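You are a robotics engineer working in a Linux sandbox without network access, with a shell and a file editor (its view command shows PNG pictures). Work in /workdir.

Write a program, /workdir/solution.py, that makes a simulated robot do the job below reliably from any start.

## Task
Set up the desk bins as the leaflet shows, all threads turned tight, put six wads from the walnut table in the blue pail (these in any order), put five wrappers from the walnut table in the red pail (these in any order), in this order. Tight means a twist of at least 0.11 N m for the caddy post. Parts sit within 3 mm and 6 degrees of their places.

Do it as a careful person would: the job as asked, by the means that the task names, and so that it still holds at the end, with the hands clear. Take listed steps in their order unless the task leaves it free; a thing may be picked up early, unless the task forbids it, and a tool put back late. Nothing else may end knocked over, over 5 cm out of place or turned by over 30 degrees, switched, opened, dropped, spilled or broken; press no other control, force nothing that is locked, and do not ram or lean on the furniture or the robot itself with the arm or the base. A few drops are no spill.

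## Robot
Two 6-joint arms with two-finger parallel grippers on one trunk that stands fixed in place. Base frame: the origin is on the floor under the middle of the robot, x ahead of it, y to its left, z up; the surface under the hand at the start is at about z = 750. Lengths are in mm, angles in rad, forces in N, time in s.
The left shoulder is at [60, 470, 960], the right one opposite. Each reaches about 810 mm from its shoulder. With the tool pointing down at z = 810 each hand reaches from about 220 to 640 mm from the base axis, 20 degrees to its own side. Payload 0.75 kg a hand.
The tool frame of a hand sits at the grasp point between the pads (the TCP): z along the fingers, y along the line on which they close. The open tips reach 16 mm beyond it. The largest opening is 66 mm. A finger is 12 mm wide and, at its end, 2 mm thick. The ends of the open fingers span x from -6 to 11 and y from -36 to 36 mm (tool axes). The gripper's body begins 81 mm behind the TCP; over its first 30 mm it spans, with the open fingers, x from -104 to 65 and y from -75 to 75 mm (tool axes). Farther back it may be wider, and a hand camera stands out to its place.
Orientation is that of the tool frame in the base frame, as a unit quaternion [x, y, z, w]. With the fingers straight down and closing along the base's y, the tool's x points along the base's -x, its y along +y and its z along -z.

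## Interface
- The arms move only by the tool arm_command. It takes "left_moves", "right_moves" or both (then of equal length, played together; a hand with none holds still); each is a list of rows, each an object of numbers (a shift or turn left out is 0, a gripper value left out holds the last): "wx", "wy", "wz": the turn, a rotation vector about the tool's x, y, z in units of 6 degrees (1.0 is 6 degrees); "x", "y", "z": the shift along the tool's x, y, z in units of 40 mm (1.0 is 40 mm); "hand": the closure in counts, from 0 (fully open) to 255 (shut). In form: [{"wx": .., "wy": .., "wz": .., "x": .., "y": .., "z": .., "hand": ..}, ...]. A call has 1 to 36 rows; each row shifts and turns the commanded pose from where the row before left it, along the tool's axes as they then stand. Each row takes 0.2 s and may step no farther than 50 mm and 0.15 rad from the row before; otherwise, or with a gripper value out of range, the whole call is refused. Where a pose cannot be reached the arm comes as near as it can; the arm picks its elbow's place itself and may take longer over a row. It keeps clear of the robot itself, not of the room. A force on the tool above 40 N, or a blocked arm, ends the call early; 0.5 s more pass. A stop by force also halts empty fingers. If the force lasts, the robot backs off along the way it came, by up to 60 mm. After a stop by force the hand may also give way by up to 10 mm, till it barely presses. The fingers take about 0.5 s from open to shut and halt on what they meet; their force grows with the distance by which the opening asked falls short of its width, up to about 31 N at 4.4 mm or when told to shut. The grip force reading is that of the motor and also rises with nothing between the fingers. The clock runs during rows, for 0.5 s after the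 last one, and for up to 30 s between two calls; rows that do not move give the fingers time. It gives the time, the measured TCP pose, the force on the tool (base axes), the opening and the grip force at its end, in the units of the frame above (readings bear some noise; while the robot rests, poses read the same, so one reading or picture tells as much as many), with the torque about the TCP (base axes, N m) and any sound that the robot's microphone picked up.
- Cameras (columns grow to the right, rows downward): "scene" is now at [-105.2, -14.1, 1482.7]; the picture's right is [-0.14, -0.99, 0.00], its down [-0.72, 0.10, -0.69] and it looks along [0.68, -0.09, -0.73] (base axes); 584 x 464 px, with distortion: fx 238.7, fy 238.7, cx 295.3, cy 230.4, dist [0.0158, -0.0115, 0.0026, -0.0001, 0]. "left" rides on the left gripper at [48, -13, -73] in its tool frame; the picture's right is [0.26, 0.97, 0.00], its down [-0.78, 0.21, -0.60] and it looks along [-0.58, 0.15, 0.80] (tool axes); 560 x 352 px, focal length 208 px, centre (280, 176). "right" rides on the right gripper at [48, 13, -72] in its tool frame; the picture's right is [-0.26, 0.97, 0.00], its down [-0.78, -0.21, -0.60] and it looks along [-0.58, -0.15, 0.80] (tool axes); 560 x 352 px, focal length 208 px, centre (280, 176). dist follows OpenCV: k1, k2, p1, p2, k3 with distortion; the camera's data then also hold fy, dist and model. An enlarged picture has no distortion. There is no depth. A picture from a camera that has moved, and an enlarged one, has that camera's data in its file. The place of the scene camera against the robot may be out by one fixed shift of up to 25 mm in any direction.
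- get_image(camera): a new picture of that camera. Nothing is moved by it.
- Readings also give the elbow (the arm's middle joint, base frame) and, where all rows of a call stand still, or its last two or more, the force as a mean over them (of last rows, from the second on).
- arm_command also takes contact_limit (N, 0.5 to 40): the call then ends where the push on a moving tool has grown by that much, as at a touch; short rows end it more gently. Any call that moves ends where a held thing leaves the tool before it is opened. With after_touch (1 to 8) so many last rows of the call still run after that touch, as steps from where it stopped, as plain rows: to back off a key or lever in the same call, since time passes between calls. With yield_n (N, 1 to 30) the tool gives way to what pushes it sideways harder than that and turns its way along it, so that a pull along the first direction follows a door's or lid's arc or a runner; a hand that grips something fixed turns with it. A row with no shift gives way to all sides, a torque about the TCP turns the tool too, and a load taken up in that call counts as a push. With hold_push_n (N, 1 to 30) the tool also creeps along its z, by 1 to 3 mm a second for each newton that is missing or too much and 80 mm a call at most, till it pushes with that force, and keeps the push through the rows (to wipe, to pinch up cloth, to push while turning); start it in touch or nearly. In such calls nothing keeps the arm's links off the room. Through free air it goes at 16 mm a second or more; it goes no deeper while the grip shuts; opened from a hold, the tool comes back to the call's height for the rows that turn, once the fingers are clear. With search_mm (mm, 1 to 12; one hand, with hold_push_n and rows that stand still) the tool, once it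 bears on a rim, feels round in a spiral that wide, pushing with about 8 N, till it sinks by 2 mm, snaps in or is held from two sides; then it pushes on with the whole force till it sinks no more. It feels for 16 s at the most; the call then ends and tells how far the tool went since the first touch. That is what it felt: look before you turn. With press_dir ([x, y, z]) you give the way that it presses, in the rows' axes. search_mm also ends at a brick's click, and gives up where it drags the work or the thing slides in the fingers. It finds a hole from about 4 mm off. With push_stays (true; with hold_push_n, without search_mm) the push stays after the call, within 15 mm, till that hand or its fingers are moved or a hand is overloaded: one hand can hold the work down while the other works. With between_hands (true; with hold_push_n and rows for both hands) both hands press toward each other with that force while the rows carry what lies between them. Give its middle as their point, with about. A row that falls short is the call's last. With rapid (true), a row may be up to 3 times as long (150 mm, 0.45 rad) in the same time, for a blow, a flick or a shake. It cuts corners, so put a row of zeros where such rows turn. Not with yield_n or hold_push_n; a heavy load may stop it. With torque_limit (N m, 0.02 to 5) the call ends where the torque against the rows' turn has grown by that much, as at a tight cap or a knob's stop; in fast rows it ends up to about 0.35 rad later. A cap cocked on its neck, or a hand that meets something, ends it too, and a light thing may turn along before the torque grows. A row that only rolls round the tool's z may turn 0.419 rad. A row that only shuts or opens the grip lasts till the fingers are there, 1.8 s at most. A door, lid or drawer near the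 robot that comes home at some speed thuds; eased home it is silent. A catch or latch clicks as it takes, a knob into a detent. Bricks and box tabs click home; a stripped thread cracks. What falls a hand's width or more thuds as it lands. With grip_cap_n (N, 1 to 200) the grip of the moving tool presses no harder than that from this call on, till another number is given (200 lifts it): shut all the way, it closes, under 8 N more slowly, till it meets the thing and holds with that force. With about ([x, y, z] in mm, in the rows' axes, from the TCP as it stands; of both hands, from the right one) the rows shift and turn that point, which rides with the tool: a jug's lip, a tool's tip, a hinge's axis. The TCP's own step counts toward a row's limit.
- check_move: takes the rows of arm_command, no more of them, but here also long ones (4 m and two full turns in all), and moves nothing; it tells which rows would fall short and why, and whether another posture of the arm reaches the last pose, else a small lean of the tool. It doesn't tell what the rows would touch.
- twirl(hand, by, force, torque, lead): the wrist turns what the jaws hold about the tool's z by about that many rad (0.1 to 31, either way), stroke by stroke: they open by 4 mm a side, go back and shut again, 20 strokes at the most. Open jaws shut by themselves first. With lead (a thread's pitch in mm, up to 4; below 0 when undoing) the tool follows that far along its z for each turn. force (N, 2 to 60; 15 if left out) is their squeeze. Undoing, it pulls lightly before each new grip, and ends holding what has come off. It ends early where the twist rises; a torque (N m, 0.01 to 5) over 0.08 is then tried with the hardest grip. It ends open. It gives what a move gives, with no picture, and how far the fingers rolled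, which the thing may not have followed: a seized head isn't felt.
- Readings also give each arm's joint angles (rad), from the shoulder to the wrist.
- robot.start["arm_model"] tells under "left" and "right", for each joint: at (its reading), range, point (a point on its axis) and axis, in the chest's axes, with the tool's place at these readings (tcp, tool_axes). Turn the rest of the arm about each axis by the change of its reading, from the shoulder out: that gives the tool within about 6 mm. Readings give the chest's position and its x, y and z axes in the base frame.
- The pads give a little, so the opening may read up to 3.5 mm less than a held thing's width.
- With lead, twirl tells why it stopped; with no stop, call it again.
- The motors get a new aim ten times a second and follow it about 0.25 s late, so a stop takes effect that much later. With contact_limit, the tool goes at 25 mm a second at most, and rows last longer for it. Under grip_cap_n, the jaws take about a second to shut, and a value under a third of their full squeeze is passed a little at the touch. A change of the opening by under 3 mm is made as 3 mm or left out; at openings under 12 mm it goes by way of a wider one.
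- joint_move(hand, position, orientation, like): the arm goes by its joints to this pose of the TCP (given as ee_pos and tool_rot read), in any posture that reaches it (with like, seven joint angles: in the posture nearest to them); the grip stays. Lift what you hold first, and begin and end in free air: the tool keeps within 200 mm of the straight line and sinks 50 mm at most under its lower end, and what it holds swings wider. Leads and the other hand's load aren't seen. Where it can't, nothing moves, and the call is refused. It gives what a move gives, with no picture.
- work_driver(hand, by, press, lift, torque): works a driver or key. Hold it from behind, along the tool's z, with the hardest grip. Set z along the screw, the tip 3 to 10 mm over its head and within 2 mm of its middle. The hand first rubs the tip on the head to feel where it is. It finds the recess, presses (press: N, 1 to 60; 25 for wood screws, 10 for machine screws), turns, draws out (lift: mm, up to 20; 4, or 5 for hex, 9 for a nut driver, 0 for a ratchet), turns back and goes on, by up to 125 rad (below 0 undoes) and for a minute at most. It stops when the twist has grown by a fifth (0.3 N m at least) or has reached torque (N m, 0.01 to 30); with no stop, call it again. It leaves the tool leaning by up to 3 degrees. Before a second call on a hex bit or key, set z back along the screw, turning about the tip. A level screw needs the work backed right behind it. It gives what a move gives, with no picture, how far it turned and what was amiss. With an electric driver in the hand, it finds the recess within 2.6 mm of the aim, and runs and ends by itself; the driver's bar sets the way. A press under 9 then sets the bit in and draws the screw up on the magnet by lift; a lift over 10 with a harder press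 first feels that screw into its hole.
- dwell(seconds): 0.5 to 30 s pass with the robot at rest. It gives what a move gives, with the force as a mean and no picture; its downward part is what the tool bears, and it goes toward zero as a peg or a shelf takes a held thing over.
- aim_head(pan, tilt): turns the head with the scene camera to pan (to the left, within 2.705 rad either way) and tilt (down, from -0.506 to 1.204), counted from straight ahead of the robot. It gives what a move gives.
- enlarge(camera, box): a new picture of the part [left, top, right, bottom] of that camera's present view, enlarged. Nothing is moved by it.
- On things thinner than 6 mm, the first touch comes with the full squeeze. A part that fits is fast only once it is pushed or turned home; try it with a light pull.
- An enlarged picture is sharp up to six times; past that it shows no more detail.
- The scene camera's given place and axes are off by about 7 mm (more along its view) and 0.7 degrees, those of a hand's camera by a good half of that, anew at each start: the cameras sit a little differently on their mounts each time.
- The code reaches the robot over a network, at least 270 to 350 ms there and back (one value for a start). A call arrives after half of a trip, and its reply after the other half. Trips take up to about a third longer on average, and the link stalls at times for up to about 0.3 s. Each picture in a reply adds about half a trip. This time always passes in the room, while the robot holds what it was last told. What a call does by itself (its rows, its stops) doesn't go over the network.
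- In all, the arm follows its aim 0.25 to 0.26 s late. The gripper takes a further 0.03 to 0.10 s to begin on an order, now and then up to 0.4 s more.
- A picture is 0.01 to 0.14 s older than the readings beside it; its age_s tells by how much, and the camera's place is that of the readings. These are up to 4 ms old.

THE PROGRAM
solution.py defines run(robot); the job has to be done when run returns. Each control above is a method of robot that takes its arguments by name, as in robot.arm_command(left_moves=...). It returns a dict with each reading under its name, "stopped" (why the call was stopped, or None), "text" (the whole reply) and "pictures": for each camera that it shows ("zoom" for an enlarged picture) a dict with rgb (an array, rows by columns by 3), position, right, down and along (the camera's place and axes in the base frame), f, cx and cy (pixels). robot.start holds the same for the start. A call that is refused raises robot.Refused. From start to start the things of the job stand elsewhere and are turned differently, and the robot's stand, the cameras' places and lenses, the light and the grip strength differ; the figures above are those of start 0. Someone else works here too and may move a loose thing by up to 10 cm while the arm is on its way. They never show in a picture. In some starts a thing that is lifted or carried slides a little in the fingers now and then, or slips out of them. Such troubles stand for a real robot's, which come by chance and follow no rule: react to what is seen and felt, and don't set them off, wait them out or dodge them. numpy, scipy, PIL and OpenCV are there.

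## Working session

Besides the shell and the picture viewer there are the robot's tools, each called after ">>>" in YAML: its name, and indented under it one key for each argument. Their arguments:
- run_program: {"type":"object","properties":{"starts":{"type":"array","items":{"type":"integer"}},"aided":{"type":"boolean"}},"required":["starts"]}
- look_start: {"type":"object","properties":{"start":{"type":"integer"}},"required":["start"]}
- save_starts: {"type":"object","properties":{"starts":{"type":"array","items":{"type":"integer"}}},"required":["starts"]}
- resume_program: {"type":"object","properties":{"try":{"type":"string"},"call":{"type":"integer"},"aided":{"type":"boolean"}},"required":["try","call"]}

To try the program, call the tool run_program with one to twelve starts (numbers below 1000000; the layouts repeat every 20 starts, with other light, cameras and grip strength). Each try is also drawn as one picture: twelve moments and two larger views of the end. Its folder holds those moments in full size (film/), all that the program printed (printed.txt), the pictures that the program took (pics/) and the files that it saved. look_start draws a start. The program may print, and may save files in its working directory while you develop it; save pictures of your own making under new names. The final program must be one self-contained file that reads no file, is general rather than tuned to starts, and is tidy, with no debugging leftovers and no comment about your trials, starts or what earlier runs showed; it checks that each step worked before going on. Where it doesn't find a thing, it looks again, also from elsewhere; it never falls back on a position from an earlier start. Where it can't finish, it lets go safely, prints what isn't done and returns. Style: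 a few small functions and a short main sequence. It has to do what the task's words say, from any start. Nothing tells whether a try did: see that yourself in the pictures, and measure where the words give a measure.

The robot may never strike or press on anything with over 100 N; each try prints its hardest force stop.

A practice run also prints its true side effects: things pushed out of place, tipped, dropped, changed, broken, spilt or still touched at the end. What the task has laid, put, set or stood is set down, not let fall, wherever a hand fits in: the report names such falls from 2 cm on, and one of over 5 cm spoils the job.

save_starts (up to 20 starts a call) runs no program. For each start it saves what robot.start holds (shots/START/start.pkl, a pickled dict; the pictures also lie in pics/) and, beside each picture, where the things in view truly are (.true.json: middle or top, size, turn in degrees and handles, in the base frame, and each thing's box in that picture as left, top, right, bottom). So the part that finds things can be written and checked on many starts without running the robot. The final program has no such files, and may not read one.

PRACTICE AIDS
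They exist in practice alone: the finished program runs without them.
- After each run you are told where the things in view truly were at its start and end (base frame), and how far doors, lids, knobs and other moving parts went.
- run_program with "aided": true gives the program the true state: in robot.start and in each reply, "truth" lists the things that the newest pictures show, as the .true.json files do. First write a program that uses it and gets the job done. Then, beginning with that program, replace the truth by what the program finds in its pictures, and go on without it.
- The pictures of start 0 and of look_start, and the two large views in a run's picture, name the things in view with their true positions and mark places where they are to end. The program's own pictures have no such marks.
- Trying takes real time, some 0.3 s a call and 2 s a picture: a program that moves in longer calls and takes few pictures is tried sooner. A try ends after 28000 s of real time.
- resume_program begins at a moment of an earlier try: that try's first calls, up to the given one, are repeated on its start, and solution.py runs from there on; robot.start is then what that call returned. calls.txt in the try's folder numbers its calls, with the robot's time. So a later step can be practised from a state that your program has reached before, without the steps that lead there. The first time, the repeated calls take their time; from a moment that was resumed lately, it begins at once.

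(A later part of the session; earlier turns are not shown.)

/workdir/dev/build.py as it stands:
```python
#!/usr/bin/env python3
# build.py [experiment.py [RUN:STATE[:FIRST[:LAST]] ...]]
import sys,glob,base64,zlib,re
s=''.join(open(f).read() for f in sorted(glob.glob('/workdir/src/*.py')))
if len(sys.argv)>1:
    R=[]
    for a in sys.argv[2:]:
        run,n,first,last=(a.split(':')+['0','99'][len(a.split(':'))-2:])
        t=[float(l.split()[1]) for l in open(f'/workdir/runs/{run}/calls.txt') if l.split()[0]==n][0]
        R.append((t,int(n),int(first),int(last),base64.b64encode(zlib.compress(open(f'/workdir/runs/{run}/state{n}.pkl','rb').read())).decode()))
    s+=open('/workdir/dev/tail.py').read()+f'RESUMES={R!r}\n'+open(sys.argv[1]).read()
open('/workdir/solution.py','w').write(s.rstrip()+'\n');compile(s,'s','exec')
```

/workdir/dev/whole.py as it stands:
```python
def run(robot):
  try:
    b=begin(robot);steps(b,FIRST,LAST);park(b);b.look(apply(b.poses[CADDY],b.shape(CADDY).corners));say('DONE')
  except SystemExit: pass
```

```bash
cd /workdir && sed -n 50,75p runs/093_start182/trace.txt | cut -c1-200; echo; sed -n 715,800p runs/093_start182/trace.txt | cut -c1-170
```

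```text
[63] > shift_to wrapper a(34, 2) .
[63] > close_in right wrapper . <[ 0.   0.  18.5] y0.0 t0.0>
[64]    arm_c r n=14  p=[273.4 -94.6 835.2] F=[-1.8 -4.   0.6] w=66.0 T=-0.03 t=101.8
[64] > examine right wrapper
[65] = examine right wrapper -> True 0.1s
[66]    arm_c r n=4  p=[279.1 -91.  796. ] F=[0.4 0.9 1.7] w=66.0 T=-0.04 t=104.0
[66]   settle [ 0.1  2.1  1.   0.4 -0.4 -0.3] -> [ 0.1  2.1  1.   0.4 -0.4 -0.3] 0
[66]   trim [0.0, 0.0] obs [0.62, -0.14]
[67]    arm_c r n=4 {'contact_limit': 10} p=[278.8 -92.6 767.5] F=[0.8 1.4 2.4] w=66.0 T=0.05 t=106.0
[68]    arm_c r n=1  p=[278.9 -93.2 765. ] F=[-0.2  0.8  0.9] w=66.0 T=0.02 t=107.0
[69]    arm_c r n=1  p=[279.  -93.3 764.9] F=[-1.3 -1.5 10.5] w=66.0 T=0.0 t=108.0
[70]    arm_c r n=1 {'grip_cap_n': 12} p=[279.3 -94.  764.8] F=[-3.1 -4.9  9.6] w=40.1 T=0.03 t=113.2
[70]   weigh [0.0, 0.0] -> [0.27, 0.3]
[71]    arm_c r n=1  p=[279.2 -94.  764.8] F=[-0.2 -0.6  1.3] w=40.1 T=-0.02 t=114.2
[72]    arm_c r n=1 {'grip_cap_n': 20} p=[279.9 -92.4 769.1] F=[1.4 1.  3.7] w=36.6 T=-0.01 t=115.2 stopped in row 1 (right hand): the force on the tool passed its limit at 40 N (the readings are from
[72] = close_in right wrapper . <[ 0.   0.  18.5] y0.0 t0.0> -> True 0.1s
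[73]    arm_c r n=4  p=[280.3 -93.  781.7] F=[ 1.4  0.8 -2.3] w=14.6 T=0.02 t=116.8 stopped in row 4 (right hand): the held thing left the tool; the commanded pose is now the measured one
[74]    arm_c r n=1  p=[280.6 -92.2 783.6] F=[0.  1.1 0.6] w=30.3 T=0.0 t=118.0
[75]    arm_c r n=4  p=[280.9 -93.8 826.3] F=[-0.7  0.5 -3.3] w=30.3 T=0.03 t=119.7
[75] ! shift_to the wrapper has slipped out of the fingers
[75] ! clear_lane the wrapper has slipped out of the fingers
[75] ## trouble fetch_caddy 1 : the wrapper has slipped out of the fingers
[75] checkpoint trouble 75
[75] > recover
[76]    arm_c r n=14  p=[ 281.9 -519.4 1078.1] F=[ 3.5 -0.3  1.6] w=30.3 T=0.0 t=123.3
[77]    joint r n=0  p=[ 280.8 -520.  1077.9] F=[ 2.1 -0.3  1.9] w=30.3 T=-0.01 t=124.3

[500]   fit blue pail <[363.9  82.3 758. ] y-90.5 t0.0> d [ 1.6  0.1 -0.   0.  -0.   0. ] share 0.84
[501]    arm_c l n=2  p=[386.9 140.8 901. ] F=[-3.1  2.6  0.5] w=9.4 T=0.01 t=843.4
[502]    arm_c l n=11  p=[386.9 141.3 901.2] F=[-0.5  0.4  0. ] w=9.4 T=0.0 t=846.4
[503]    arm_c l n=11  p=[387.9 141.9 901.2] F=[ 0.8  0.3 -0.8] w=9.4 T=0.0 t=849.4
[504]    arm_c l n=11  p=[387.7 141.  901.3] F=[-0.8  1.2 -0.2] w=9.4 T=0.04 t=852.3
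[504]   settle [-1.1 -0.2 -0.  -0.   0.1 -0. ] -> [-0.3  0.   0.2  0.  -0.  -0. ] 3
[504]   trim [0.19, -0.2] obs [0.25, -0.09]
[505]    arm_c l n=5  p=[390.7 141.  895.2] F=[-1.4  3.  11.6] w=9.4 T=-0.08 t=854.1
[506]    arm_c l n=2  p=[391.2 141.1 895.1] F=[-0.9  3.4 14.5] w=9.4 T=-0.06 t=855.3
[508]   fit yellow ring <[366.9  81.3 887.6] y-30.5 t9.3> d [-0.4 -1.2  0.5 -0.7  1.3  0. ] share 0.96
[508]   is_down yellow ring False 14.3<10.5 [ 3.  -1.1 12.8 -1.2  0.7  0. ] w 9.4
[509]    arm_c l n=6  p=[389.6 141.5 899.6] F=[ 1.  -1.1 -2.4] w=9.4 T=0.01 t=858.2
[510]    arm_c l n=5  p=[389.4 152.1 910.3] F=[ 4.2 -4.  -1.3] w=9.2 T=-0.01 t=860.0
[512]   fit yellow ring <[364.4  93.2 902. ] y-30.5 t8.2> d [-0.9 -0.4  0.2  0.   0.4  0. ] share 0.99
[514]   fit caddy <[347.6   2.1 750. ] y-90.5 t0.0> d [-0.  -0.2  0.   0.  -0.  -0. ] share 0.66
[516]   fit blue pail <[363.7  81.6 758. ] y-90.5 t0.0> d [ 1.5 -0.4  0.  -0.   0.   0. ] share 0.89
[517]    arm_c l n=2  p=[385.5 139.6 899.2] F=[-3.1  2.7  0. ] w=9.2 T=0.01 t=864.2
[518]    arm_c l n=11  p=[386.3 141.  899.2] F=[ 0.7 -1.5 -0.9] w=9.2 T=0.03 t=867.2
[518]   settle [-0.7 -1.2 -1.7 -0.   0.  -0.1] -> [ 0.1  0.2 -1.7  0.1  0.1 -0.3] 1
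[518]   trim [0.05, -0.22] obs [0.07, -0.28]
[519]    arm_c l n=5  p=[388.9 141.5 895.2] F=[-1.3  2.  12. ] w=9.2 T=-0.03 t=869.0
[520]    arm_c l n=2  p=[389.1 141.7 895.1] F=[-2.1  4.1 11.3] w=9.2 T=0.02 t=870.2
[522]   fit yellow ring <[364.8  81.9 886.1] y-30.5 t8.3> d [ 0.1 -1.3 -1.1 -0.1  0.1  0. ] share 0.98
[522]   is_down yellow ring False 12.1<10.5 [ 1.1  0.3 11.3 -0.6 -0.5  0. ] w 9.2
[523]    arm_c l n=6  p=[386.8 141.7 901.6] F=[ 0.9 -2.  -2.6] w=9.2 T=0.03 t=873.2
[524]    arm_c l n=4  p=[387.1 154.3 912.4] F=[ 4.3 -4.2 -1.8] w=9.2 T=0.0 t=874.8
[526]   fit yellow ring <[363.1  95.3 906.4] y-30.5 t10.4> d [-0.  -0.1  3.  -2.1  0.9  0. ] share 0.97
[528]   fit caddy <[347.6   2.1 750. ] y-90.5 t0.0> d [ 0.  0.  0.  0. -0. -0.] share 0.65
[530]   fit blue pail <[364.3  81.4 758. ] y-90.5 t0.0> d [ 2.  -0.6 -0.   0.  -0.   0. ] share 0.80
[531]    arm_c l n=2  p=[382.8 141.4 901.1] F=[-2.8  3.1 -0.8] w=9.2 T=0.02 t=878.9
[532]    arm_c l n=11  p=[383.9 140.9 901.9] F=[-0.6  0.7 -0.7] w=9.2 T=0.02 t=881.9
[532]   settle [-1.2  1.   0.  -0.1  0.2  0.3] -> [-0.1  0.5  0.8 -0.   0.2  0.2] 1
[532]   trim [0.11, -0.18] obs [0.22, -0.04]
[533]    arm_c l n=6  p=[388.2 140.3 896. ] F=[-1.2  2.5 14.6] w=9.2 T=0.06 t=883.9
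[534]    arm_c l n=3  p=[388.4 140.8 895.6] F=[-2.5  4.5 13. ] w=9.2 T=0.01 t=885.3
[536]   fit yellow ring <[363.9  80.8 886.5] y-30.1 t8.2> d [-1.1 -1.2 -1.1  0.2  0.6 -0. ] share 0.96
[536]   is_down yellow ring False 12.1<10.5 [ 0.9 -0.5 11.7 -0.4 -0.2  0.4] w 9.2
[537]    arm_c l n=6  p=[386.8 140.8 901.7] F=[ 0.5 -0.6 -3.6] w=9.2 T=-0.02 t=888.2
[538]    arm_c l n=4  p=[386.5 151.8 911.2] F=[ 2.7 -3.5 -1.5] w=9.2 T=0.0 t=889.8
[540]   fit yellow ring <[362.2  92.5 901.8] y-30.8 t8.1> d [ 0.4 -0.7 -0.4  0.1  0.1  0. ] share 0.99
[542]   fit caddy <[347.6   2.  750. ] y-90.5 t0.0> d [ 0.1 -0.1  0.   0.  -0.  -0. ] share 0.64
[544]   fit blue pail <[364.3  81.8 758. ] y-90.5 t0.0> d [ 1.9 -0.  -0.   0.  -0.  -0. ] share 0.79
[545]    arm_c l n=2  p=[387.9 139.9 902.1] F=[-2.7  2.9 -0.4] w=9.2 T=0.0 t=894.0
[546]    arm_c l n=11  p=[386.5 142.6 901.1] F=[-0.3  0.9 -0.9] w=9.2 T=0.02 t=897.0
[547]    arm_c l n=11  p=[387.5 141.9 902.5] F=[-1.6  2.3 -1. ] w=9.2 T=0.03 t=900.1
[547]   settle [ 1.1 -1.7  0.1 -0.2 -0.2 -0.2] -> [ 0.7  0.3  0.4  0.  -0.1 -0.2] 2
[547]   trim [0.13, -0.29] obs [0.28, 0.01]
[548]    arm_c l n=5  p=[390.6 140.9 895.1] F=[ 1.8 -0.1 11.4] w=9.2 T=0.01 t=902.0
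[549]    arm_c l n=2  p=[389.8 142.1 894.6] F=[-0.2  2.  10.2] w=9.2 T=-0.03 t=903.1
[551]   fit yellow ring <[365.4  82.  885.9] y-30.2 t8.6> d [-0.7 -1.1  0.6 -0.8 -0.4  0. ] share 0.95
[551]   is_down yellow ring False 12.8<10.5 [-0.2  0.1 11.1 -1.1 -1.   0.3] w 9.2
[552]    arm_c l n=6  p=[387.4 140.2 901.7] F=[-1.1  0.4 -2.4] w=9.2 T=-0.02 t=906.1
[553]    arm_c l n=4  p=[387.7 153.  912.4] F=[ 3.6 -3.4 -1.5] w=9.2 T=-0.01 t=907.8
[553] ! put_in the yellow ring does not go into its place
[553] ! hook_in the yellow ring does not go into its place
[553] ## trouble mount yellow ring . : the yellow ring does not go into its place
[553] checkpoint trouble 553
[553] > recover
[554]    arm_c l n=1  p=[387.6 153.2 912.4] F=[ 3.9 -2.7 -1.7] w=9.2 T=-0.02 t=908.9
[555]    arm_c l n=18  p=[ 286.9  520.8 1083.1] F=[2.8 1.3 1.1] w=9.2 T=-0.01 t=913.3
[559]   fit caddy <[347.7   1.9 750. ] y-90.6 t0.0> d [ 0. -0.  0. -0.  0. -0.] share 0.67
[559] > put_aside left
[560]    arm_c l n=1  p=[ 281.4  521.1 1083.6] F=[2.6 0.4 0.8] w=9.2 T=0.01 t=917.1
[564]   fit caddy <[347.7   2.  750. ] y-90.6 t0.0> d [ 0.  0.  0. -0. -0. -0.] share 0.67
[564] > set_down left <[541. 248. 750.] y0.0 t0.0>
[565]    arm_c l n=17  p=[533.4 309.9 796.3] F=[-4.3  1.6  0.8] w=9.2 T=0.03 t=924.5
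[567]   fit yellow ring <[540.1 245.5 777.6] y-0.1 t0.9> d [-1.1 -1.7  0.7 -0.5 -0.4  0. ] share 0.98
[568]    arm_c l n=2  p=[536.  310.9 781.7] F=[-5.2  2.4  1.8] w=9.2 T=0.07 t=926.6
[569]    arm_c l n=3 {'contact_limit': 8} p=[536.1 310.4 769. ] F=[-5.6  2.9  4.7] w=9.2 T=0.02 t=928.0
[569] > release left 34
[569]   weigh [0.13, -0.29] -> [0.64, 0.13]
[570]    arm_c l n=1  p=[536.2 310.4 769. ] F=[-0.9 -0.2  5.2] w=9.2 T=0.08 t=929.0
[571]    arm_c l n=1  p=[536.5 311.3 768.9] F=[-2.5  0.8  4.8] w=33.8 T=-0.08 t=930.2
[572]    arm_c l n=4  p=[524.1 305.8 804.6] F=[ 5.2 -2.5 -2.5] w=34.2 T=-0.07 t=931.9
[572] > pick_for yellow ring . left a(12, 4, 4)
[572] > close_in left yellow ring . <[-57.6   0.   20.1] y90.0 t10.0>
[573]    arm_c l n=1  p=[522.  306.3 803.7] F=[ 4.9 -1.9 -1.2] w=66.0 T=0.06 t=933.3
[574]    arm_c l n=12  p=[476.4 264.4 822.7] F=[ 4.4 -1.8 -1.8] w=66.0 T=0.01 t=936.5
[574] > examine left yellow ring
[575]   fit yellow ring <[542.3 246.  750.3] y0.1 t0.5> d [-0.6 -1.1 -0.   0.   0.   0. ] share 0.86
[575] = examine left yellow ring -> True 0.0s
[576]    arm_c l n=1  p=[476.  263.9 823. ] F=[ 3.8 -2.8 -3.1] w=34.0 T=0.0 t=938.2
[577]    arm_c l n=4  p=[474.2 256.1 790.4] F=[ 0.3 -0.1  1.9] w=34.0 T=-0.01 t=939.8
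[578]    arm_c l n=11  p=[473.4 256.5 789.1] F=[ 0.2 -0.3  0. ] w=34.0 T=0.0 t=942.8
[579]    arm_c l n=11  p=[477.  254.9 793.9] F=[ 0.  -0.2 -0.6] w=34.0 T=0.01 t=945.8
[579]   settle [-3.2  0.3 -5.8  0.5  0.6  0.1] -> [-0.4 -0.9 -2.2  0.2  0.1 -0.2] 2
```

```bash
cd /workdir && sed -n 1290,1425p runs/093_start182/trace.txt | cut -c1-150 | grep -v "enlar\|get_im"; grep -n "## " runs/093_start185/trace.txt | head
```

```text
[918] checkpoint put wrapper 1 in the red pail 918
[918] STEP put wrapper 2 in the red pail
[918] > close_in right wrapper . <[ 0.   0.  18.5] y180.0 t0.0>
[919]    arm_c r n=9  p=[ 284.  -320.9  833.8] F=[ 1.1 -0.6  1.8] w=66.0 T=0.0 t=1515.3
[919] > examine right wrapper
[920] = examine right wrapper -> True 0.0s
[921]    arm_c r n=3  p=[ 286.5 -327.2  797.6] F=[0.5 0.3 2.4] w=66.0 T=-0.05 t=1517.2
[921]   settle [ 1.9  2.7  2.2 -0.1 -0.1 -0.1] -> [ 1.9  2.7  2.2 -0.1 -0.1 -0.1] 0
[921]   trim [-0.13, -0.16] obs [0.48, 0.74]
[922]    arm_c r n=5 {'contact_limit': 10} p=[ 286.1 -327.9  768. ] F=[-0.4  1.3  2. ] w=66.0 T=-0.01 t=1519.3
[923]    arm_c r n=1  p=[ 285.9 -328.3  766.4] F=[ 1.5 -0.1  2.2] w=66.0 T=-0.04 t=1520.3
[924]    arm_c r n=1  p=[ 286.  -328.4  766.2] F=[-0.2 -1.1 16.7] w=66.0 T=0.06 t=1521.3
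[925]    arm_c r n=1 {'grip_cap_n': 12} p=[ 281.7 -327.2  765.9] F=[-9.2 -0.9 28.1] w=50.8 T=0.0 t=1527.1
[925]   weigh [-0.13, -0.16] -> [-0.19, 0.18]
[926]    arm_c r n=1  p=[ 280.8 -327.1  766.1] F=[-2.1 -2.4 10.6] w=45.1 T=0.0 t=1528.2
[927]    arm_c r n=1 {'grip_cap_n': 20} p=[ 280.1 -326.5  765.9] F=[-0.3  0.2  5.6] w=39.3 T=0.04 t=1529.2
[927] = close_in right wrapper . <[ 0.   0.  18.5] y180.0 t0.0> -> True 0.1s
[928]    arm_c r n=4  p=[ 280.5 -326.4  780.6] F=[ 0.2  0.7 -3.6] w=39.1 T=0.04 t=1530.8
[928] > put_in_pail right red pail
[928] > way_into right red pail 49.10
[928] = way_into right red pail 49.10 -> (a(18, 6),<[360.6 -78.5 882. ] y-82.5 t0.0>,.) 0.4s
[929]    arm_c r n=12  p=[356.8 -90.2 927.9] F=[-3.8 -3.3 -0.7] w=39.1 T=0.05 t=1534.4
[931]   fit caddy <[347.4   1.6 750. ] y-90.6 t0.0> d [-0.  -0.1  0.  -0.  -0.  -0. ] share 0.69
[932]    arm_c r n=8  p=[357.1 -88.4 907.6] F=[1.5 1.6 1.2] w=11.7 T=-0.02 t=1537.1 heard: thud stopped in row 3 (right hand): the held thing left the
[933]    arm_c r n=1  p=[356.8 -88.2 907.5] F=[-1.   0.1  0.1] w=27.4 T=0.01 t=1538.3
[934]    arm_c r n=4  p=[356.8 -88.4 947.5] F=[ 0.6  0.8 -2.3] w=27.4 T=-0.01 t=1539.9
[934] checkpoint put wrapper 2 in the red pail 934
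[934] STEP put wrapper 3 in the red pail
[934] > close_in right wrapper . <[ 0.   0.  18.5] y180.0 t0.0>
[935]    arm_c r n=1  p=[356.9 -88.3 949.8] F=[ 0.6 -0.4 -2.9] w=66.0 T=0.02 t=1541.1
[936]    arm_c r n=9  p=[ 412.7 -377.1  829.4] F=[ 4.8  1.2 -2.1] w=66.0 T=-0.03 t=1543.7
[936] > examine right wrapper
[937] = examine right wrapper -> True 0.0s
[938]    arm_c r n=3  p=[ 421.6 -382.1  794.3] F=[-2.6 -1.3  1.3] w=66.0 T=0.01 t=1545.6
[938]   settle [-0.8 -0.8 -1.8  0.1  0.1 -0.2] -> [-0.8 -0.8 -1.8  0.1  0.1 -0.2] 0
[938]   trim [-0.19, 0.18] obs [0.32, -0.17]
[939]    arm_c r n=5 {'contact_limit': 10} p=[ 419.7 -381.7  766.3] F=[-3.4 -0.4  3.9] w=66.0 T=0.0 t=1547.8
[940]    arm_c r n=1  p=[ 420.1 -381.7  766.2] F=[-6.9 -2.7 11.3] w=65.5 T=0.11 t=1548.8
[941]    arm_c r n=1 {'grip_cap_n': 12} p=[ 421.8 -377.7  766.3] F=[-2.5 -0.6  9.2] w=37.1 T=-0.05 t=1552.4
[941]   weigh [-0.19, 0.18] -> [-0.17, 0.25]
[942]    arm_c r n=1  p=[ 421.8 -377.7  766.3] F=[ 0.1 -0.3  6.8] w=36.9 T=-0.05 t=1553.4
[943]    arm_c r n=1 {'grip_cap_n': 20} p=[ 421.8 -377.7  766.4] F=[-1.4 -1.2  1.6] w=35.5 T=0.0 t=1554.8
[943] = close_in right wrapper . <[ 0.   0.  18.5] y180.0 t0.0> -> True 0.1s
[944]    arm_c r n=4  p=[ 421.2 -377.2  778.3] F=[-0.8 -0.4 -3.1] w=35.5 T=0.01 t=1556.5
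[944] > put_in_pail right red pail
[944] > way_into right red pail 45.50
[944] = way_into right red pail 45.50 -> (a(18, 6),<[360.6 -78.6 882. ] y-52.5 t0.0>,.) 0.4s
[945]    arm_c r n=14  p=[352.7 -88.5 926. ] F=[-2.4 -3.1 -1. ] w=35.5 T=-0.01 t=1560.5
[947]   fit caddy <[347.4   1.6 750. ] y-90.6 t0.0> d [-0.   0.1  0.  -0.  -0.  -0. ] share 0.68
[948]    arm_c r n=9  p=[358.5 -78.  854. ] F=[0.2 0.6 2.5] w=35.5 T=0.0 t=1564.1
[949]    arm_c r n=1  p=[357.6 -77.8 852.8] F=[1.5 1.2 0.3] w=45.6 T=-0.02 t=1565.3
[950]    arm_c r n=6  p=[356.8 -78.8 910.5] F=[-0.4  0.3 -3.5] w=45.6 T=-0.03 t=1567.3
[951]    arm_c r n=1  p=[357.2 -78.5 913. ] F=[-0.1  0.5 -2.8] w=65.5 T=-0.02 t=1568.5
[951] checkpoint put wrapper 3 in the red pail 951
[951] STEP put wrapper 4 in the red pail
[951] > close_in right wrapper . <[ 0.   0.  18.5] y180.0 t0.0>
[952]    arm_c r n=36  p=[ 570.3 -511.7  934.3] F=[-7.1  1.1 -1.8] w=65.5 T=-0.03 t=1576.6
[953]    arm_c r n=3  p=[ 571.8 -514.1  832.6] F=[1.2 0.  1.1] w=65.5 T=0.03 t=1578.0
[953] > examine right wrapper
[954] = examine right wrapper -> False 0.0s
[954] = close_in right wrapper . <[ 0.   0.  18.5] y180.0 t0.0> -> False 0.2s
[954] > close_in right wrapper . <[ 0.   0.  18.5] y0.0 t0.0>
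[955]    arm_c r n=21  p=[ 582.4 -519.8  834.8] F=[-2.1  0.4  0.3] w=65.5 T=0.01 t=1583.5
[955] > examine right wrapper
[956] = examine right wrapper -> True 0.0s
[957]    arm_c r n=4  p=[ 575.5 -521.8  795.6] F=[1.4 0.4 0.6] w=65.5 T=-0.04 t=1585.6
[957]   settle [-1.9  1.1 -1.4 -0.2  0.3 -0.2] -> [-1.9  1.1 -1.4 -0.2  0.3 -0.2] 0
[957]   trim [-0.17, 0.25] obs [0.48, 0.05]
[958]    arm_c r n=4 {'contact_limit': 10} p=[ 575.7 -521.7  766.7] F=[-6.3  1.   1.8] w=65.5 T=-0.03 t=1587.4
[959]    arm_c r n=1  p=[ 576.7 -522.   766.4] F=[-6.3  1.4  4.3] w=65.5 T=0.02 t=1588.4
[960]    arm_c r n=1  p=[ 577.7 -521.8  766.5] F=[-3.9 -0.5  8.9] w=65.8 T=0.19 t=1589.4
[961]    arm_c r n=1 {'grip_cap_n': 12} p=[ 578.5 -521.7  766.5] F=[-6.   0.3  7.6] w=38.6 T=0.07 t=1593.0
[961]   weigh [-0.17, 0.25] -> [-0.15, 0.42]
[962]    arm_c r n=1  p=[ 578.5 -521.7  766.6] F=[0.6 0.5 2.9] w=38.6 T=-0.06 t=1594.6
[963]    arm_c r n=1 {'grip_cap_n': 20} p=[ 578.5 -521.8  766.6] F=[ 2.  -0.1  2. ] w=38.4 T=-0.01 t=1595.6
[963] = close_in right wrapper . <[ 0.   0.  18.5] y0.0 t0.0> -> True 0.1s
[964]    arm_c r n=4  p=[ 576.6 -522.1  775.8] F=[ 3.1 -0.6 -2.8] w=38.4 T=-0.05 t=1597.2
[964] > put_in_pail right red pail
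[964] > way_into right red pail 48.40
[964] = way_into right red pail 48.40 -> (a(18, 6),<[360.6 -78.5 882. ] y-112.5 t0.0>,.) 0.5s
[965]    arm_c r n=15  p=[355.4 -91.1 918.2] F=[ 0.2  1.3 -0.6] w=38.2 T=0.02 t=1601.7
[967]   fit caddy <[347.4   1.7 750. ] y-90.6 t0.0> d [ 0.   0.1  0.  -0.  -0.   0. ] share 0.61
[968]    arm_c r n=8  p=[357.4 -78.  857.7] F=[1.3 1.5 1.8] w=38.2 T=0.01 t=1605.2
[969]    arm_c r n=1  p=[356.7 -78.  855.6] F=[-1.1 -0.8  1.6] w=49.1 T=0.03 t=1606.4
[970]    arm_c r n=5  p=[357.4 -77.8 907.9] F=[ 0.9  0.1 -3.2] w=49.1 T=-0.01 t=1608.2
[971]    arm_c r n=1  p=[357.5 -77.8 909.7] F=[ 0.  -1.2 -2.4] w=66.0 T=0.02 t=1609.4
[971] checkpoint put wrapper 4 in the red pail 971
[971] STEP put wrapper 5 in the red pail
[971] > close_in left wrapper . <[ 0.   0.  18.5] y-160.0 t0.0>
[972]    arm_c r n=14  p=[ 283.  -516.7 1077.2] F=[2.9 0.  1.6] w=66.0 T=0.02 t=1613.1
[973]    joint r n=0  p=[ 280.4 -519.7 1076.6] F=[-0.4  0.4 -0.6] w=66.0 T=0.02 t=1614.1
[974]    arm_c l n=22  p=[406.  230.5 835.7] F=[-3.2  3.6  0.4] w=65.8 T=0.02 t=1619.3
[974] > examine left wrapper
[975] = examine left wrapper -> True 0.0s
[976]    arm_c l n=3  p=[419.3 233.5 795.3] F=[-4.   2.5  0.7] w=65.8 T=-0.02 t=1621.2
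[976]   settle [ 0.7  0.1 -0.4 -0.1  0.   0.2] -> [ 0.7  0.1 -0.4 -0.1  0.   0.2] 0
[976]   trim [0.0, 0.0] obs [0.7, 0.11]
[977]    arm_c l n=5 {'contact_limit': 10} p=[420.7 233.7 767.5] F=[1.5 0.5 1.4] w=65.8 T=-0.04 t=1623.5
[978]    arm_c l n=1  p=[420.5 233.6 765.5] F=[0.9 0.4 5.9] w=66.0 T=0.0 t=1624.5
[979]    arm_c l n=1 {'grip_cap_n': 12} p=[420.8 236.  765.4] F=[-2.8  2.4  8.8] w=38.6 T=0.05 t=1628.7
[979]   weigh [0.0, 0.0] -> [-0.05, 0.26]
[980]    arm_c l n=1  p=[420.8 235.8 765.4] F=[-0.4 -0.5  1.1] w=37.6 T=0.03 t=1629.7
[981]    arm_c l n=1 {'grip_cap_n': 20} p=[421.  235.9 765.5] F=[-0.6  0.8  0.1] w=33.3 T=0.01 t=1630.7
[981] = close_in left wrapper . <[ 0.   0.  18.5] y-160.0 t0.0> -> True 0.1s
[982]    arm_c l n=4  p=[420.1 236.7 779.1] F=[-0.5  0.9 -2.6] w=33.3 T=-0.02 t=1632.3
[982] > put_in_pail left red pail
[982] > way_into left red pail 43.30
[982] = way_into left red pail 43.30 -> (a(18, 6),<[360.6 -78.4 882. ] y-76.8 t16.0>,.) 0.6s
[983]    arm_c l n=36  p=[550.2 112.6 907.6] F=[-4.   2.8 -1. ] w=32.0 T=0.01 t=1641.1
[984]    arm_c l n=10  p=[351.6 -71.9 922.9] F=[-4.1  7.1 -1.3] w=32.0 T=0.0 t=1643.9
[986]   fit caddy <[347.2   1.8 750. ] y-90.6 t0.0> d [-0.2  0.1  0.  -0.  -0.  -0. ] share 0.78
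[987]    arm_c l n=7  p=[361.7 -73.1 862.1] F=[ 1.2 -1.4  1.9] w=31.8 T=0.01 t=1647.1
[988]    arm_c l n=1  p=[362.3 -71.6 857.9] F=[-2.8  7.7  0.4] w=43.9 T=0.02 t=1648.3
[989]    arm_c l n=5  p=[354.7 -58.4 899.8] F=[ 1.4 -2.3 -2. ] w=43.9 T=-0.01 t=1650.2
[990]    arm_c l n=1  p=[355.  -58.7 904.7] F=[ 4.4 -9.3  0.5] w=65.8 T=0.01 t=1651.4
[990] checkpoint put wrapper 5 in the red pail 990
[990] STEP check for stray wrappers
[990] > seek wrapper red pail a(1, 4, 4)
[991]    arm_c l n=20  p=[ 281.8  517.2 1079.3] F=[2.5 0.8 0.8] w=65.8 T=0.01 t=1656.3
[992]    joint l n=0  p=[ 280.7  519.  1079. ] F=[ 0.9 -0.2  0.3] w=65.8 T=0.03 t=1657.3
[996]   fit caddy <[347.4   1.9 750. ] y-90.6 t0.0> d [ 0.2  0.   0.  -0.  -0.   0. ] share 0.64
[996] > look_down_on <[520.   0. 750.] y0.0 t0.0>
[997]    arm_c l n=17  p=[495.2  37.4 978.6] F=[-5.6  5.5 -2.3] w=65.8 T=-0.01 t=1663.9
[998] = seek wrapper red pail a(1, 4, 4) -> False 0.8s
[998] checkpoint check for stray wrappers 998
[998] STEP check the owls a last time
[999]    arm_c l n=17  p=[ 282.3  519.9 1080.6] F=[2.4 0.4 2.5] w=65.8 T=-0.02 t=1668.7
[1000]    joint l n=0  p=[ 280.3  519.4 1079.3] F=[ 0.2 -0.6  0.2] w=65.8 T=-0.03 t=1669.7
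[1000] > sight_owl blue pail
[1001]   fit blue pail <[365.1  81.5 758. ] y-90.6 t0.0> d [ 2.9 -0.2  0.   0.   0.  -0. ] share 0.95
[1001] = sight_owl blue pail -> True 0.0s
[1001] > sight_owl red pail
[1002]   fit red pail <[363.  -79.8 758. ] y-90.6 t0.0> d [ 2.4 -1.6  0.   0.   0.  -0. ] share 0.99
[1002] = sight_owl red pail -> True 0.0s
[1002] checkpoint check the owls a last time 1002
[1003] ## DONE
1402:[972] ## trouble bin_piece wrapper red pail : the wrapper could not be taken
1495:[1036] ## DONE
```

```bash
cd /workdir && cat dev/ends.py | head -30; sed -n 1300,1420p runs/093_start185/trace.txt | cut -c1-190 | grep -v "enlar\|get_im\|trim\|weigh"
```

```text
#!/usr/bin/env python3
# ends.py BATCH : the last zoom picture of each try
import sys,glob,os,cv2,numpy as np
ims=[]
for d in sorted(glob.glob(f'/workdir/runs/{sys.argv[1]}_start*'),key=lambda d:int(d.split('start')[-1])):
    F=sorted(glob.glob(d+'/pics/*_zoom.png'),key=lambda f:int(os.path.basename(f).split('_')[0]))
    im=(255*(cv2.resize(cv2.imread(F[-1]),(390,308),interpolation=cv2.INTER_AREA)/255.)**.75).astype(np.uint8)
    cv2.putText(im,d.split('start')[-1],(4,16),0,.6,(0,255,0),2);ims.append(im)
ims+=[ims[0]*0]*(-len(ims)%4)
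cv2.imwrite('/tmp/m.png',np.vstack([np.hstack(ims[i:i+4]) for i in range(0,len(ims),4)]))
[880]    arm_c r n=22  p=[ 698.5 -214.1  826.6] F=[ 1.6 -0.2  1.9] w=18.1 T=-0.01 t=1606.9
[881]    arm_c r n=4  p=[ 719.7 -203.5  796.9] F=[-6.7 -3.7  2.1] w=18.1 T=-0.01 t=1608.7
[882]    arm_c r n=5 {'contact_limit': 20} p=[ 720.9 -203.1  767.3] F=[-6.8 -4.1  3.6] w=18.1 T=0.02 t=1611.0
[883]    arm_c r n=1  p=[ 721.1 -202.9  767.4] F=[-1.2 -0.4  2.9] w=17.9 T=-0.01 t=1612.1
[884]    arm_c r n=16 {'contact_limit': 25} p=[ 606.5 -326.2  766.4] F=[10.4  3.8  0.2] w=17.9 T=0.01 t=1620.2
[885]    arm_c r n=3  p=[ 602.5 -327.4  784.4] F=[ 2.9  0.7 -2.5] w=18.1 T=-0.01 t=1621.7
[886]    arm_c r n=1  p=[ 602.6 -327.   787.8] F=[-0.2  0.6 -2.9] w=65.9 T=0.0 t=1623.1
[887]    arm_c r n=14  p=[ 283.2 -521.2 1077.5] F=[ 3.  -1.1  1.4] w=65.9 T=0.0 t=1626.8
[888]    joint r n=0  p=[ 282.  -520.6 1076.2] F=[ 3.5 -1.3  2.5] w=65.9 T=0.0 t=1628.0
[892]   fit caddy <[346.1   4.5 750. ] y-90.5 t0.0> d [ 0. -0.  0.  0.  0.  0.] share 0.63
[892] = rake_free wrapper -> True 1.3s
[892] > rake_free wrapper
[893]    arm_c r n=25  p=[ 675.2 -222.9  870.9] F=[-6.4 -2.9  0.2] w=65.9 T=0.0 t=1636.9
[893] > examine right wrapper
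[894] = examine right wrapper -> True 0.1s
[894] > rake right a(6, 4, 4)
[895]    arm_c r n=1  p=[ 676.6 -222.2  870.1] F=[0.7 0.4 0.9] w=18.1 T=-0.01 t=1640.7
[896]    arm_c r n=22  p=[ 690.1 -213.   808.6] F=[ 7.2  3.2 -2.4] w=18.1 T=0.02 t=1646.0
[897]    arm_c r n=4  p=[ 716.4 -203.2  795.8] F=[-7.8 -2.7  1.8] w=18.1 T=0.0 t=1647.8
[898]    arm_c r n=5 {'contact_limit': 20} p=[ 718.7 -202.9  769.7] F=[-1.8 -0.5  1.5] w=18.1 T=-0.03 t=1650.0
[899]    arm_c r n=1  p=[ 719.  -203.3  769.6] F=[-0.8 -0.3  1.3] w=18.1 T=-0.01 t=1651.1
[900]    arm_c r n=19 {'contact_limit': 25} p=[ 598.8 -360.6  766.5] F=[8.9 3.7 1.6] w=17.9 T=0.04 t=1660.7
[901]    arm_c r n=3  p=[ 595.9 -362.5  783.9] F=[ 1.3 -0.5 -3.4] w=18.1 T=0.02 t=1662.2
[902]    arm_c r n=1  p=[ 596.6 -361.7  785.8] F=[ 4.9  0.7 -2.8] w=65.9 T=-0.03 t=1663.5
[903]    arm_c r n=13  p=[ 283.9 -523.1 1079.2] F=[ 2.9 -1.1  2.3] w=65.9 T=0.02 t=1667.0
[904]    joint r n=0  p=[ 280.6 -521.4 1076.4] F=[ 2.5 -0.4  2.8] w=65.9 T=-0.01 t=1668.2
[908]   fit caddy <[346.1   4.5 750. ] y-90.5 t0.0> d [-0. -0.  0.  0.  0. -0.] share 0.65
[908] = rake_free wrapper -> True 1.3s
[908] > rake_free wrapper
[909]    arm_c r n=19  p=[ 668.8 -233.9  880.6] F=[-7.4 -3.1  0.9] w=65.9 T=0.03 t=1675.8
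[909] > examine right wrapper
[910] = examine right wrapper -> True 0.1s
[910] > rake right a(6, 4, 4)
[911]    arm_c r n=1  p=[ 670.9 -233.4  880.7] F=[-6.8 -2.4  0.8] w=18.6 T=-0.03 t=1679.3
[912]    arm_c r n=21  p=[ 692.1 -216.9  808.2] F=[ 7.4  3.3 -3.1] w=18.6 T=-0.03 t=1684.4
[913]    arm_c r n=4  p=[ 717.  -206.3  796.5] F=[-7.4 -3.   1. ] w=18.6 T=-0.01 t=1686.2
[914]    arm_c r n=5 {'contact_limit': 20} p=[ 718.3 -205.7  767.6] F=[-7.4 -3.1  2.7] w=18.6 T=-0.01 t=1688.5
[915]    arm_c r n=1  p=[ 718.5 -205.5  767.6] F=[-0.4  0.2  3.1] w=18.6 T=-0.05 t=1689.7
[916]    arm_c r n=19 {'contact_limit': 25} p=[ 598.9 -357.8  766.2] F=[6.  4.2 3.7] w=18.1 T=0.07 t=1699.0
[917]    arm_c r n=3  p=[ 594.9 -359.2  783.3] F=[ 3.9  0.6 -1.7] w=18.6 T=0.01 t=1700.7
[918]    arm_c r n=1  p=[ 594.9 -358.9  784.9] F=[-0.5 -0.2 -2.1] w=65.8 T=0.0 t=1702.0
[919]    arm_c r n=13  p=[ 283.6 -519.7 1075.2] F=[ 3.7 -0.6  1.2] w=65.8 T=-0.03 t=1705.6
[920]    joint r n=0  p=[ 281.6 -520.5 1075.3] F=[ 2.8 -0.7 -0.3] w=65.8 T=0.02 t=1706.7
[924]   fit caddy <[346.1   4.5 750. ] y-90.5 t0.0> d [ 0. -0.  0.  0.  0.  0.] share 0.63
[924] = rake_free wrapper -> True 1.3s
[924] > rake_free wrapper
[925]    arm_c r n=19  p=[ 674.  -241.3  880.8] F=[-7.9 -3.   0.5] w=65.8 T=0.07 t=1714.5
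[925] > examine right wrapper
[926] = examine right wrapper -> True 0.0s
[926] > rake right a(6, 4, 4)
[927]    arm_c r n=1  p=[ 676.5 -240.7  879.6] F=[-0.7 -1.3  1.2] w=18.1 T=-0.01 t=1718.2
[928]    arm_c r n=22  p=[ 694.3 -219.4  809.6] F=[ 6.3  3.3 -2.2] w=18.1 T=-0.02 t=1723.6
[929]    arm_c r n=4  p=[ 717.8 -208.   795. ] F=[-6.9 -3.8  2.2] w=18.1 T=0.0 t=1725.3
[930]    arm_c r n=5 {'contact_limit': 20} p=[ 720.  -207.1  767.4] F=[-7.  -2.   2.7] w=18.1 T=0.05 t=1727.6
[931]    arm_c r n=1  p=[ 719.7 -206.1  767.6] F=[-4.  -2.1  3.5] w=18.1 T=0.03 t=1728.7
[932]    arm_c r n=19 {'contact_limit': 25} p=[ 599.7 -356.2  766.3] F=[10.3  4.6  2.9] w=17.8 T=0.02 t=1738.0
[933]    arm_c r n=4  p=[ 595.9 -357.9  782.3] F=[ 1.7 -0.4 -3.6] w=18.1 T=-0.04 t=1739.7
[934]    arm_c r n=1  p=[ 596.5 -357.1  785.4] F=[ 1.2 -0.6 -2.1] w=65.9 T=-0.03 t=1741.0
[935]    arm_c r n=13  p=[ 285.4 -520.3 1076. ] F=[ 3.3 -0.1  0.6] w=65.9 T=-0.02 t=1744.5
[936]    joint r n=0  p=[ 281.8 -520.  1076.2] F=[2.6 0.3 0.2] w=65.9 T=-0.03 t=1745.6
[940]   fit caddy <[346.1   4.5 750. ] y-90.5 t0.0> d [ 0.  0.  0.  0.  0. -0.] share 0.63
[940] = rake_free wrapper -> True 1.4s
[940] > rake_free wrapper
[941]    arm_c r n=18  p=[ 673.  -251.4  891. ] F=[-8.2 -1.9  0.8] w=65.9 T=-0.01 t=1753.2
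[941] > examine right wrapper
[942] = examine right wrapper -> True 0.0s
[942] > rake right a(6, 4, 4)
[943]    arm_c r n=1  p=[ 675.1 -250.7  888.8] F=[-0.4  0.6 -0.5] w=20.0 T=0.0 t=1757.0
[944]    arm_c r n=21  p=[ 695.6 -218.7  815.5] F=[ 4.2  1.4 -0.4] w=20.0 T=-0.01 t=1762.1
[945]    arm_c r n=3  p=[ 718.  -208.2  795.1] F=[-6.9 -3.4  1.2] w=20.0 T=-0.03 t=1763.5
[946]    arm_c r n=5 {'contact_limit': 20} p=[ 719.2 -207.9  767.5] F=[-8.2 -3.5  3.1] w=20.0 T=-0.01 t=1765.8
[947]    arm_c r n=1  p=[ 720.1 -207.6  768.4] F=[1.5 1.  1.3] w=20.0 T=0.04 t=1766.8
[948]    arm_c r n=19 {'contact_limit': 25} p=[ 601.1 -359.4  766.4] F=[7.5 2.7 2.5] w=19.7 T=0.06 t=1776.3
[949]    arm_c r n=3  p=[ 598.  -361.6  783.4] F=[ 1.4 -0.4 -2.9] w=20.0 T=0.0 t=1777.8
[950]    arm_c r n=1  p=[ 598.9 -361.3  785.1] F=[ 5.2  0.9 -3. ] w=65.9 T=-0.01 t=1779.1
[951]    arm_c r n=13  p=[ 287.9 -522.  1076.7] F=[ 2.6 -0.3  1.6] w=65.9 T=-0.02 t=1782.6
[952]    joint r n=0  p=[ 281.8 -521.1 1076.5] F=[ 3.  -1.2  0.7] w=65.9 T=-0.02 t=1783.8
[956]   fit caddy <[346.1   4.5 750. ] y-90.5 t0.0> d [ 0. -0.  0.  0.  0.  0.] share 0.61
[956] = rake_free wrapper -> True 1.5s
[956] > rake_free wrapper
[957]    arm_c r n=16  p=[ 667.7 -247.1  883.1] F=[-7.5 -2.4 -0.4] w=65.9 T=0.03 t=1791.0
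[957] > examine right wrapper
[958] = examine right wrapper -> True 0.1s
[958] > rake right a(6, 4, 4)
[959]    arm_c r n=1  p=[ 669.9 -244.8  883. ] F=[-5.9 -1.9  0.2] w=17.9 T=-0.03 t=1794.7
[960]    arm_c r n=19  p=[ 711.6 -262.6  808. ] F=[ 6.   1.2 -2.2] w=17.9 T=0.01 t=1799.4
[961]    arm_c r n=4  p=[ 738.  -252.7  794.6] F=[-5.3 -1.5  2. ] w=17.9 T=-0.01 t=1801.3
[962]    arm_c r n=5 {'contact_limit': 20} p=[ 740.5 -251.5  771.6] F=[-6.9 -3.   6.3] w=17.9 T=0.01 t=1803.6
[963]    arm_c r n=1  p=[ 740.6 -251.4  771.6] F=[0.7 0.2 2.8] w=17.9 T=0.02 t=1804.7
[964]    arm_c r n=18 {'contact_limit': 25} p=[ 557.2 -204.8  768.2] F=[-1.  -0.2 -2.1] w=17.9 T=0.01 t=1813.5
[965]    arm_c r n=3  p=[ 554.2 -206.1  788.9] F=[ 1.5  1.1 -3.8] w=17.9 T=0.02 t=1815.0
[966]    arm_c r n=1  p=[ 554.3 -206.   789.6] F=[ 1.6  1.5 -3.2] w=65.9 T=0.02 t=1816.5
[967]    arm_c r n=15  p=[ 282.  -519.2 1077.2] F=[ 3.3 -0.8  0.6] w=65.9 T=0.0 t=1820.5
[968]    joint r n=0  p=[ 281.3 -520.1 1076.8] F=[ 2.8 -1.1  2. ] w=65.9 T=0.0 t=1821.5
[972]   fit caddy <[346.1   4.5 750. ] y-90.5 t0.0> d [-0.   0.   0.   0.   0.  -0.1] share 0.71
[972] = rake_free wrapper -> True 1.1s
[972] ## trouble bin_piece wrapper red pail : the wrapper could not be taken
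[972] checkpoint trouble 972
[972] > recover
[976]   fit caddy <[346.1   4.5 750. ] y-90.5 t0.0> d [-0. -0.  0.  0.  0.  0.] share 0.63
[976] > rake_free wrapper
[977]    arm_c r n=17  p=[ 639.3 -204.3  869.3] F=[-7.  -2.  -0.6] w=65.9 T=0.03 t=1831.8
[977] > examine right wrapper
[978] = examine right wrapper -> True 0.0s
[978] > rake right a(6, 4, 4)
[979]    arm_c r n=1  p=[ 641.2 -203.9  869.7] F=[-4.3 -2.4  0.7] w=18.1 T=0.02 t=1835.2
[980]    arm_c r n=20  p=[ 684.7 -209.4  809.9] F=[ 7.1  2.6 -3.2] w=18.1 T=-0.03 t=1840.1
[981]    arm_c r n=4  p=[ 707.8 -197.7  796.4] F=[-6.6 -2.9  1.2] w=18.1 T=0.03 t=1841.8
[982]    arm_c r n=5 {'contact_limit': 20} p=[ 709.1 -196.5  768.7] F=[-6.1 -2.4  3.1] w=18.1 T=-0.02 t=1844.3
[983]    arm_c r n=1  p=[ 708.9 -196.4  768.5] F=[-4.  -0.6  2.7] w=18.1 T=0.04 t=1845.4
[984]    arm_c r n=12 {'contact_limit': 25} p=[ 594.3 -231.6  767.1] F=[ 5.9  3.  -1.2] w=17.9 T=-0.01 t=1851.5
[985]    arm_c r n=3  p=[ 591.7 -232.   784.9] F=[ 4.2  1.7 -3.9] w=18.1 T=0.02 t=1853.1
[986]    arm_c r n=1  p=[ 591.6 -231.8  786.4] F=[ 1.   0.4 -2.6] w=65.9 T=-0.03 t=1854.6
[987]    arm_c r n=15  p=[ 285.2 -521.3 1077.7] F=[2.6 0.1 0.7] w=65.9 T=-0.02 t=1858.6
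```

```bash
cd /workdir && cat src/72_raking.py; grep -n "enlarge" runs/093_start185/calls.txt | awk '$1+0>860' | sed -n 1,40p | cut -c1-60; W=390 python3 dev/pic.py 093_start185:878,894,910,926,942,958,978 4
```

```text
# ---------------------------------------------------------------- raking litter that the fingers cannot take

RAKE_OPENING, RAKE_LIFT = 18.0, slide(z=30)
# where the fingertips are set down: so far beside a piece's middle, behind its end and above the table
BEHIND = ((0, 5, 2), (0, -1, 2), (-20, 0, 2), (20, 0, 2))
ON_TOP = ((0, -11, 6), (0, -22, 12))
RAKINGS = [(lean, *touchdown) for touchdowns in (BEHIND, ON_TOP) for lean in (0, 25 * DEG, 42 * DEG) for touchdown in touchdowns]


def raking_poses(bench, arm, track, least_lean):
    """Tool poses that lead both fingertips abreast along a track, leaning as far as the reach demands; or None."""
    lean = np.maximum(np.interp(distance(track, arm.shoulder), (570, 690, 740), (0, 32 * DEG, 52 * DEG)), least_lean)
    heading, roll = block(np.arange(-75, 76, 15) * DEG if least_lean else (0,), ALL_ROUND).T[..., None]
    tools = slide(*track[:, :3, 3].T) @ spin(Z, arm.bearing(track) + heading) @ DOWN @ spin(Y, -lean) @ spin(Z, roll) @ slide(z=-16)
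    angles = arm.angles_for(np.stack([tools, RAKE_LIFT @ tools @ slide(z=-35)], 2))
    free = leeway(angles).min((1, 2)) * (abs(np.diff(angles, axis=1)).max((1, 2, 3)) < 0.8)
    askew = abs(tools[:, 0, :3, Y] @ unit((track[-1] - track[0])[:3, 3])) + 2 * abs(tools[:, 0, Z, Y])
    rows = np.flatnonzero((free > 0) & (askew < 0.7))
    gaps = Room(bench.kit(), bench.leaflet + [3, 0]).clearance(arm, angles[rows], RAKE_OPENING, enough=12)
    gaps = gaps.reshape(-1, 2 * len(track)).min(1)
    merit = np.where(gaps > 4, 1 + gaps / 12 + np.minimum(free[rows], 0.3) - askew[rows], 0)
    return tools[rows[merit.argmax()]] if merit.any() else None


def rake(bench, arm, tools):
    """Sets the fingertips down behind a piece of litter, or on it, and draws it along with them."""
    if distance(arm.shoulder, tools[-1]) > distance(arm.shoulder, tools[0]) - 20:
        tools = slide(z=3.5) @ tools  # fingertips that are pushed over the table dig in
    park(bench, but=arm)
    arm.grip(RAKE_OPENING)
    travel(bench, arm, arm.angles_for(RAKE_LIFT @ tools[0] @ slide(z=-35)))
    arm.go(RAKE_LIFT @ tools[0])
    arm.go(tools[0], 8, contact_limit=20)
    arm.relax()
    tools = slide(z=max((arm.pose - tools[0])[2, 3] - 4, 0)) @ tools
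    arm.follow(arm.angles_for(tools[1:], LOWEST[2]), 12, push=1, contact_limit=25)
    arm.go(RAKE_LIFT @ arm.pose)
    arm.grip(66)
    look_round(bench)


def rake_free(bench, piece):
    """Rakes a piece of litter to the nearest spot where it can be taken; gives False if there is no way."""
    if piece not in bench.poses:
        return False
    watcher = hover_over(bench, bench.poses[piece], (190, 270))
    if watcher and not examine(bench, watcher, piece) and choose(bench, piece, grips_of(piece), bench.arms):
        return True
    start, kit = bench.poses[piece], Room(bench.kit(), bench.leaflet)
    spots = free_spots(bench, piece, start[:2, 3] + bench.vary(15, 2))
    spots = spots[in_easy_reach(bench.left, spots, 560) | in_easy_reach(bench.right, spots, 560)]
    ways = spots - start[:2, 3]
    kinds = np.c_[np.arctan2(*ways.T[::-1]) // (8 * DEG), np.linalg.norm(ways, axis=1) // 50]
    spots = spots[np.sort(np.unique(kinds, axis=0, return_index=True)[1])]  # the nearest one for each heading and length
    tracks = (between(start, on_table(*spot, yaw_of(start)), 6) for spot in spots)
    clear = itertools.islice((track for track in tracks if stays_clear(kit, track, circle(piece.radius, 10, count=12))), 50)
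    for (lean, beside, gap, height), track in itertools.product(RAKINGS + bench.vary(1.5, 4) * [0, 1, 1, 0], clear):
        back = unit((track[0] - track[-1])[:3, 3])
        behind = back * (np.linalg.norm(back @ start[:3, :3] * piece.corners.max(0)) + gap) + np.cross(back, [0, 0, beside])
        for arm in sorted(bench.arms, key=lambda arm: distance(arm.shoulder, start)):
            tools = raking_poses(bench, arm, slide(*behind[:2], height) @ track, lean)
            if tools is not None and choose(bench, piece, grips_of(piece), bench.arms, start=track[-1]):
                rake(bench, arm, tools)
                return True
    return False

862:862 1560.2 s enlarge
873:873 1590.4 s enlarge
874:874 1591.0 s enlarge
875:875 1591.6 s enlarge
876:876 1592.2 s enlarge
878:878 1598.1 s enlarge
889:889 1628.4 s enlarge
890:890 1628.9 s enlarge
891:891 1629.6 s enlarge
892:892 1630.3 s enlarge
894:894 1637.3 s enlarge
905:905 1668.5 s enlarge
906:906 1669.2 s enlarge
907:907 1669.7 s enlarge
908:908 1670.4 s enlarge
910:910 1676.2 s enlarge
921:921 1707.1 s enlarge
922:922 1707.7 s enlarge
923:923 1708.3 s enlarge
924:924 1709.0 s enlarge
926:926 1715.0 s enlarge
937:937 1746.0 s enlarge
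938:938 1746.6 s enlarge
939:939 1747.3 s enlarge
940:940 1748.0 s enlarge
942:942 1753.7 s enlarge
953:953 1784.1 s enlarge
954:954 1784.7 s enlarge
955:955 1785.3 s enlarge
956:956 1786.0 s enlarge
958:958 1791.4 s enlarge
969:969 1821.9 s enlarge
970:970 1822.5 s enlarge
971:971 1823.0 s enlarge
972:972 1823.8 s enlarge
973:973 1824.9 s enlarge
974:974 1825.5 s enlarge
975:975 1826.1 s enlarge
976:976 1826.8 s enlarge
978:978 1832.2 s enlarge
```

View /tmp/m.png

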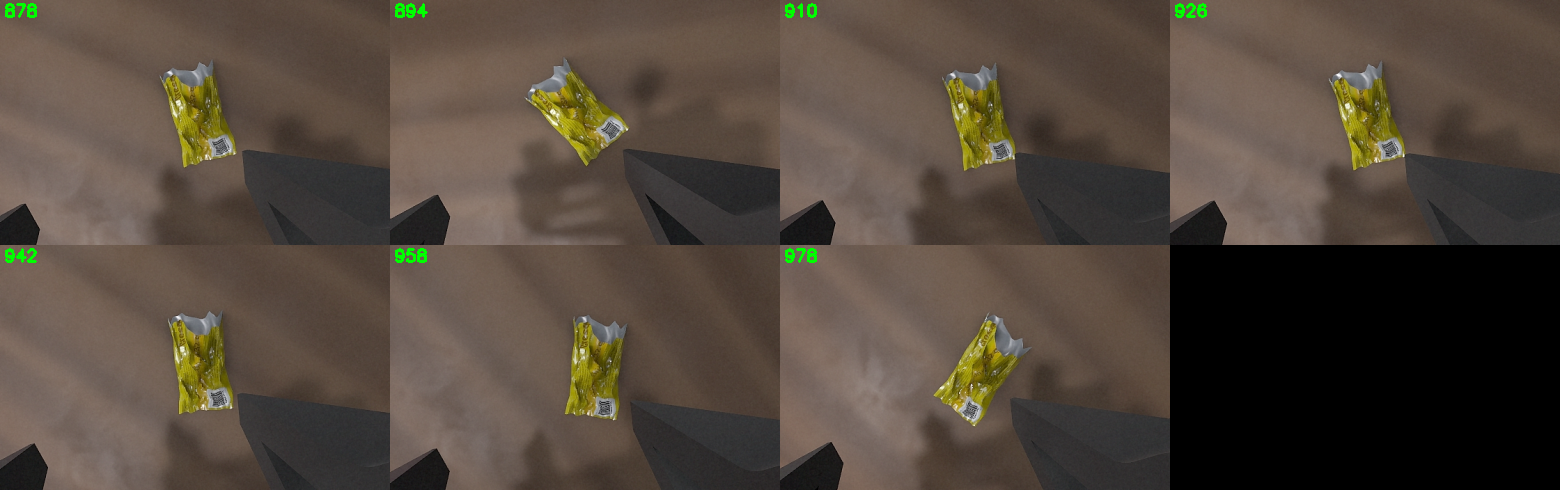

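```bash
cd /workdir && python3 dev/build.py dev/whole.py
```

```text
(no output)
```

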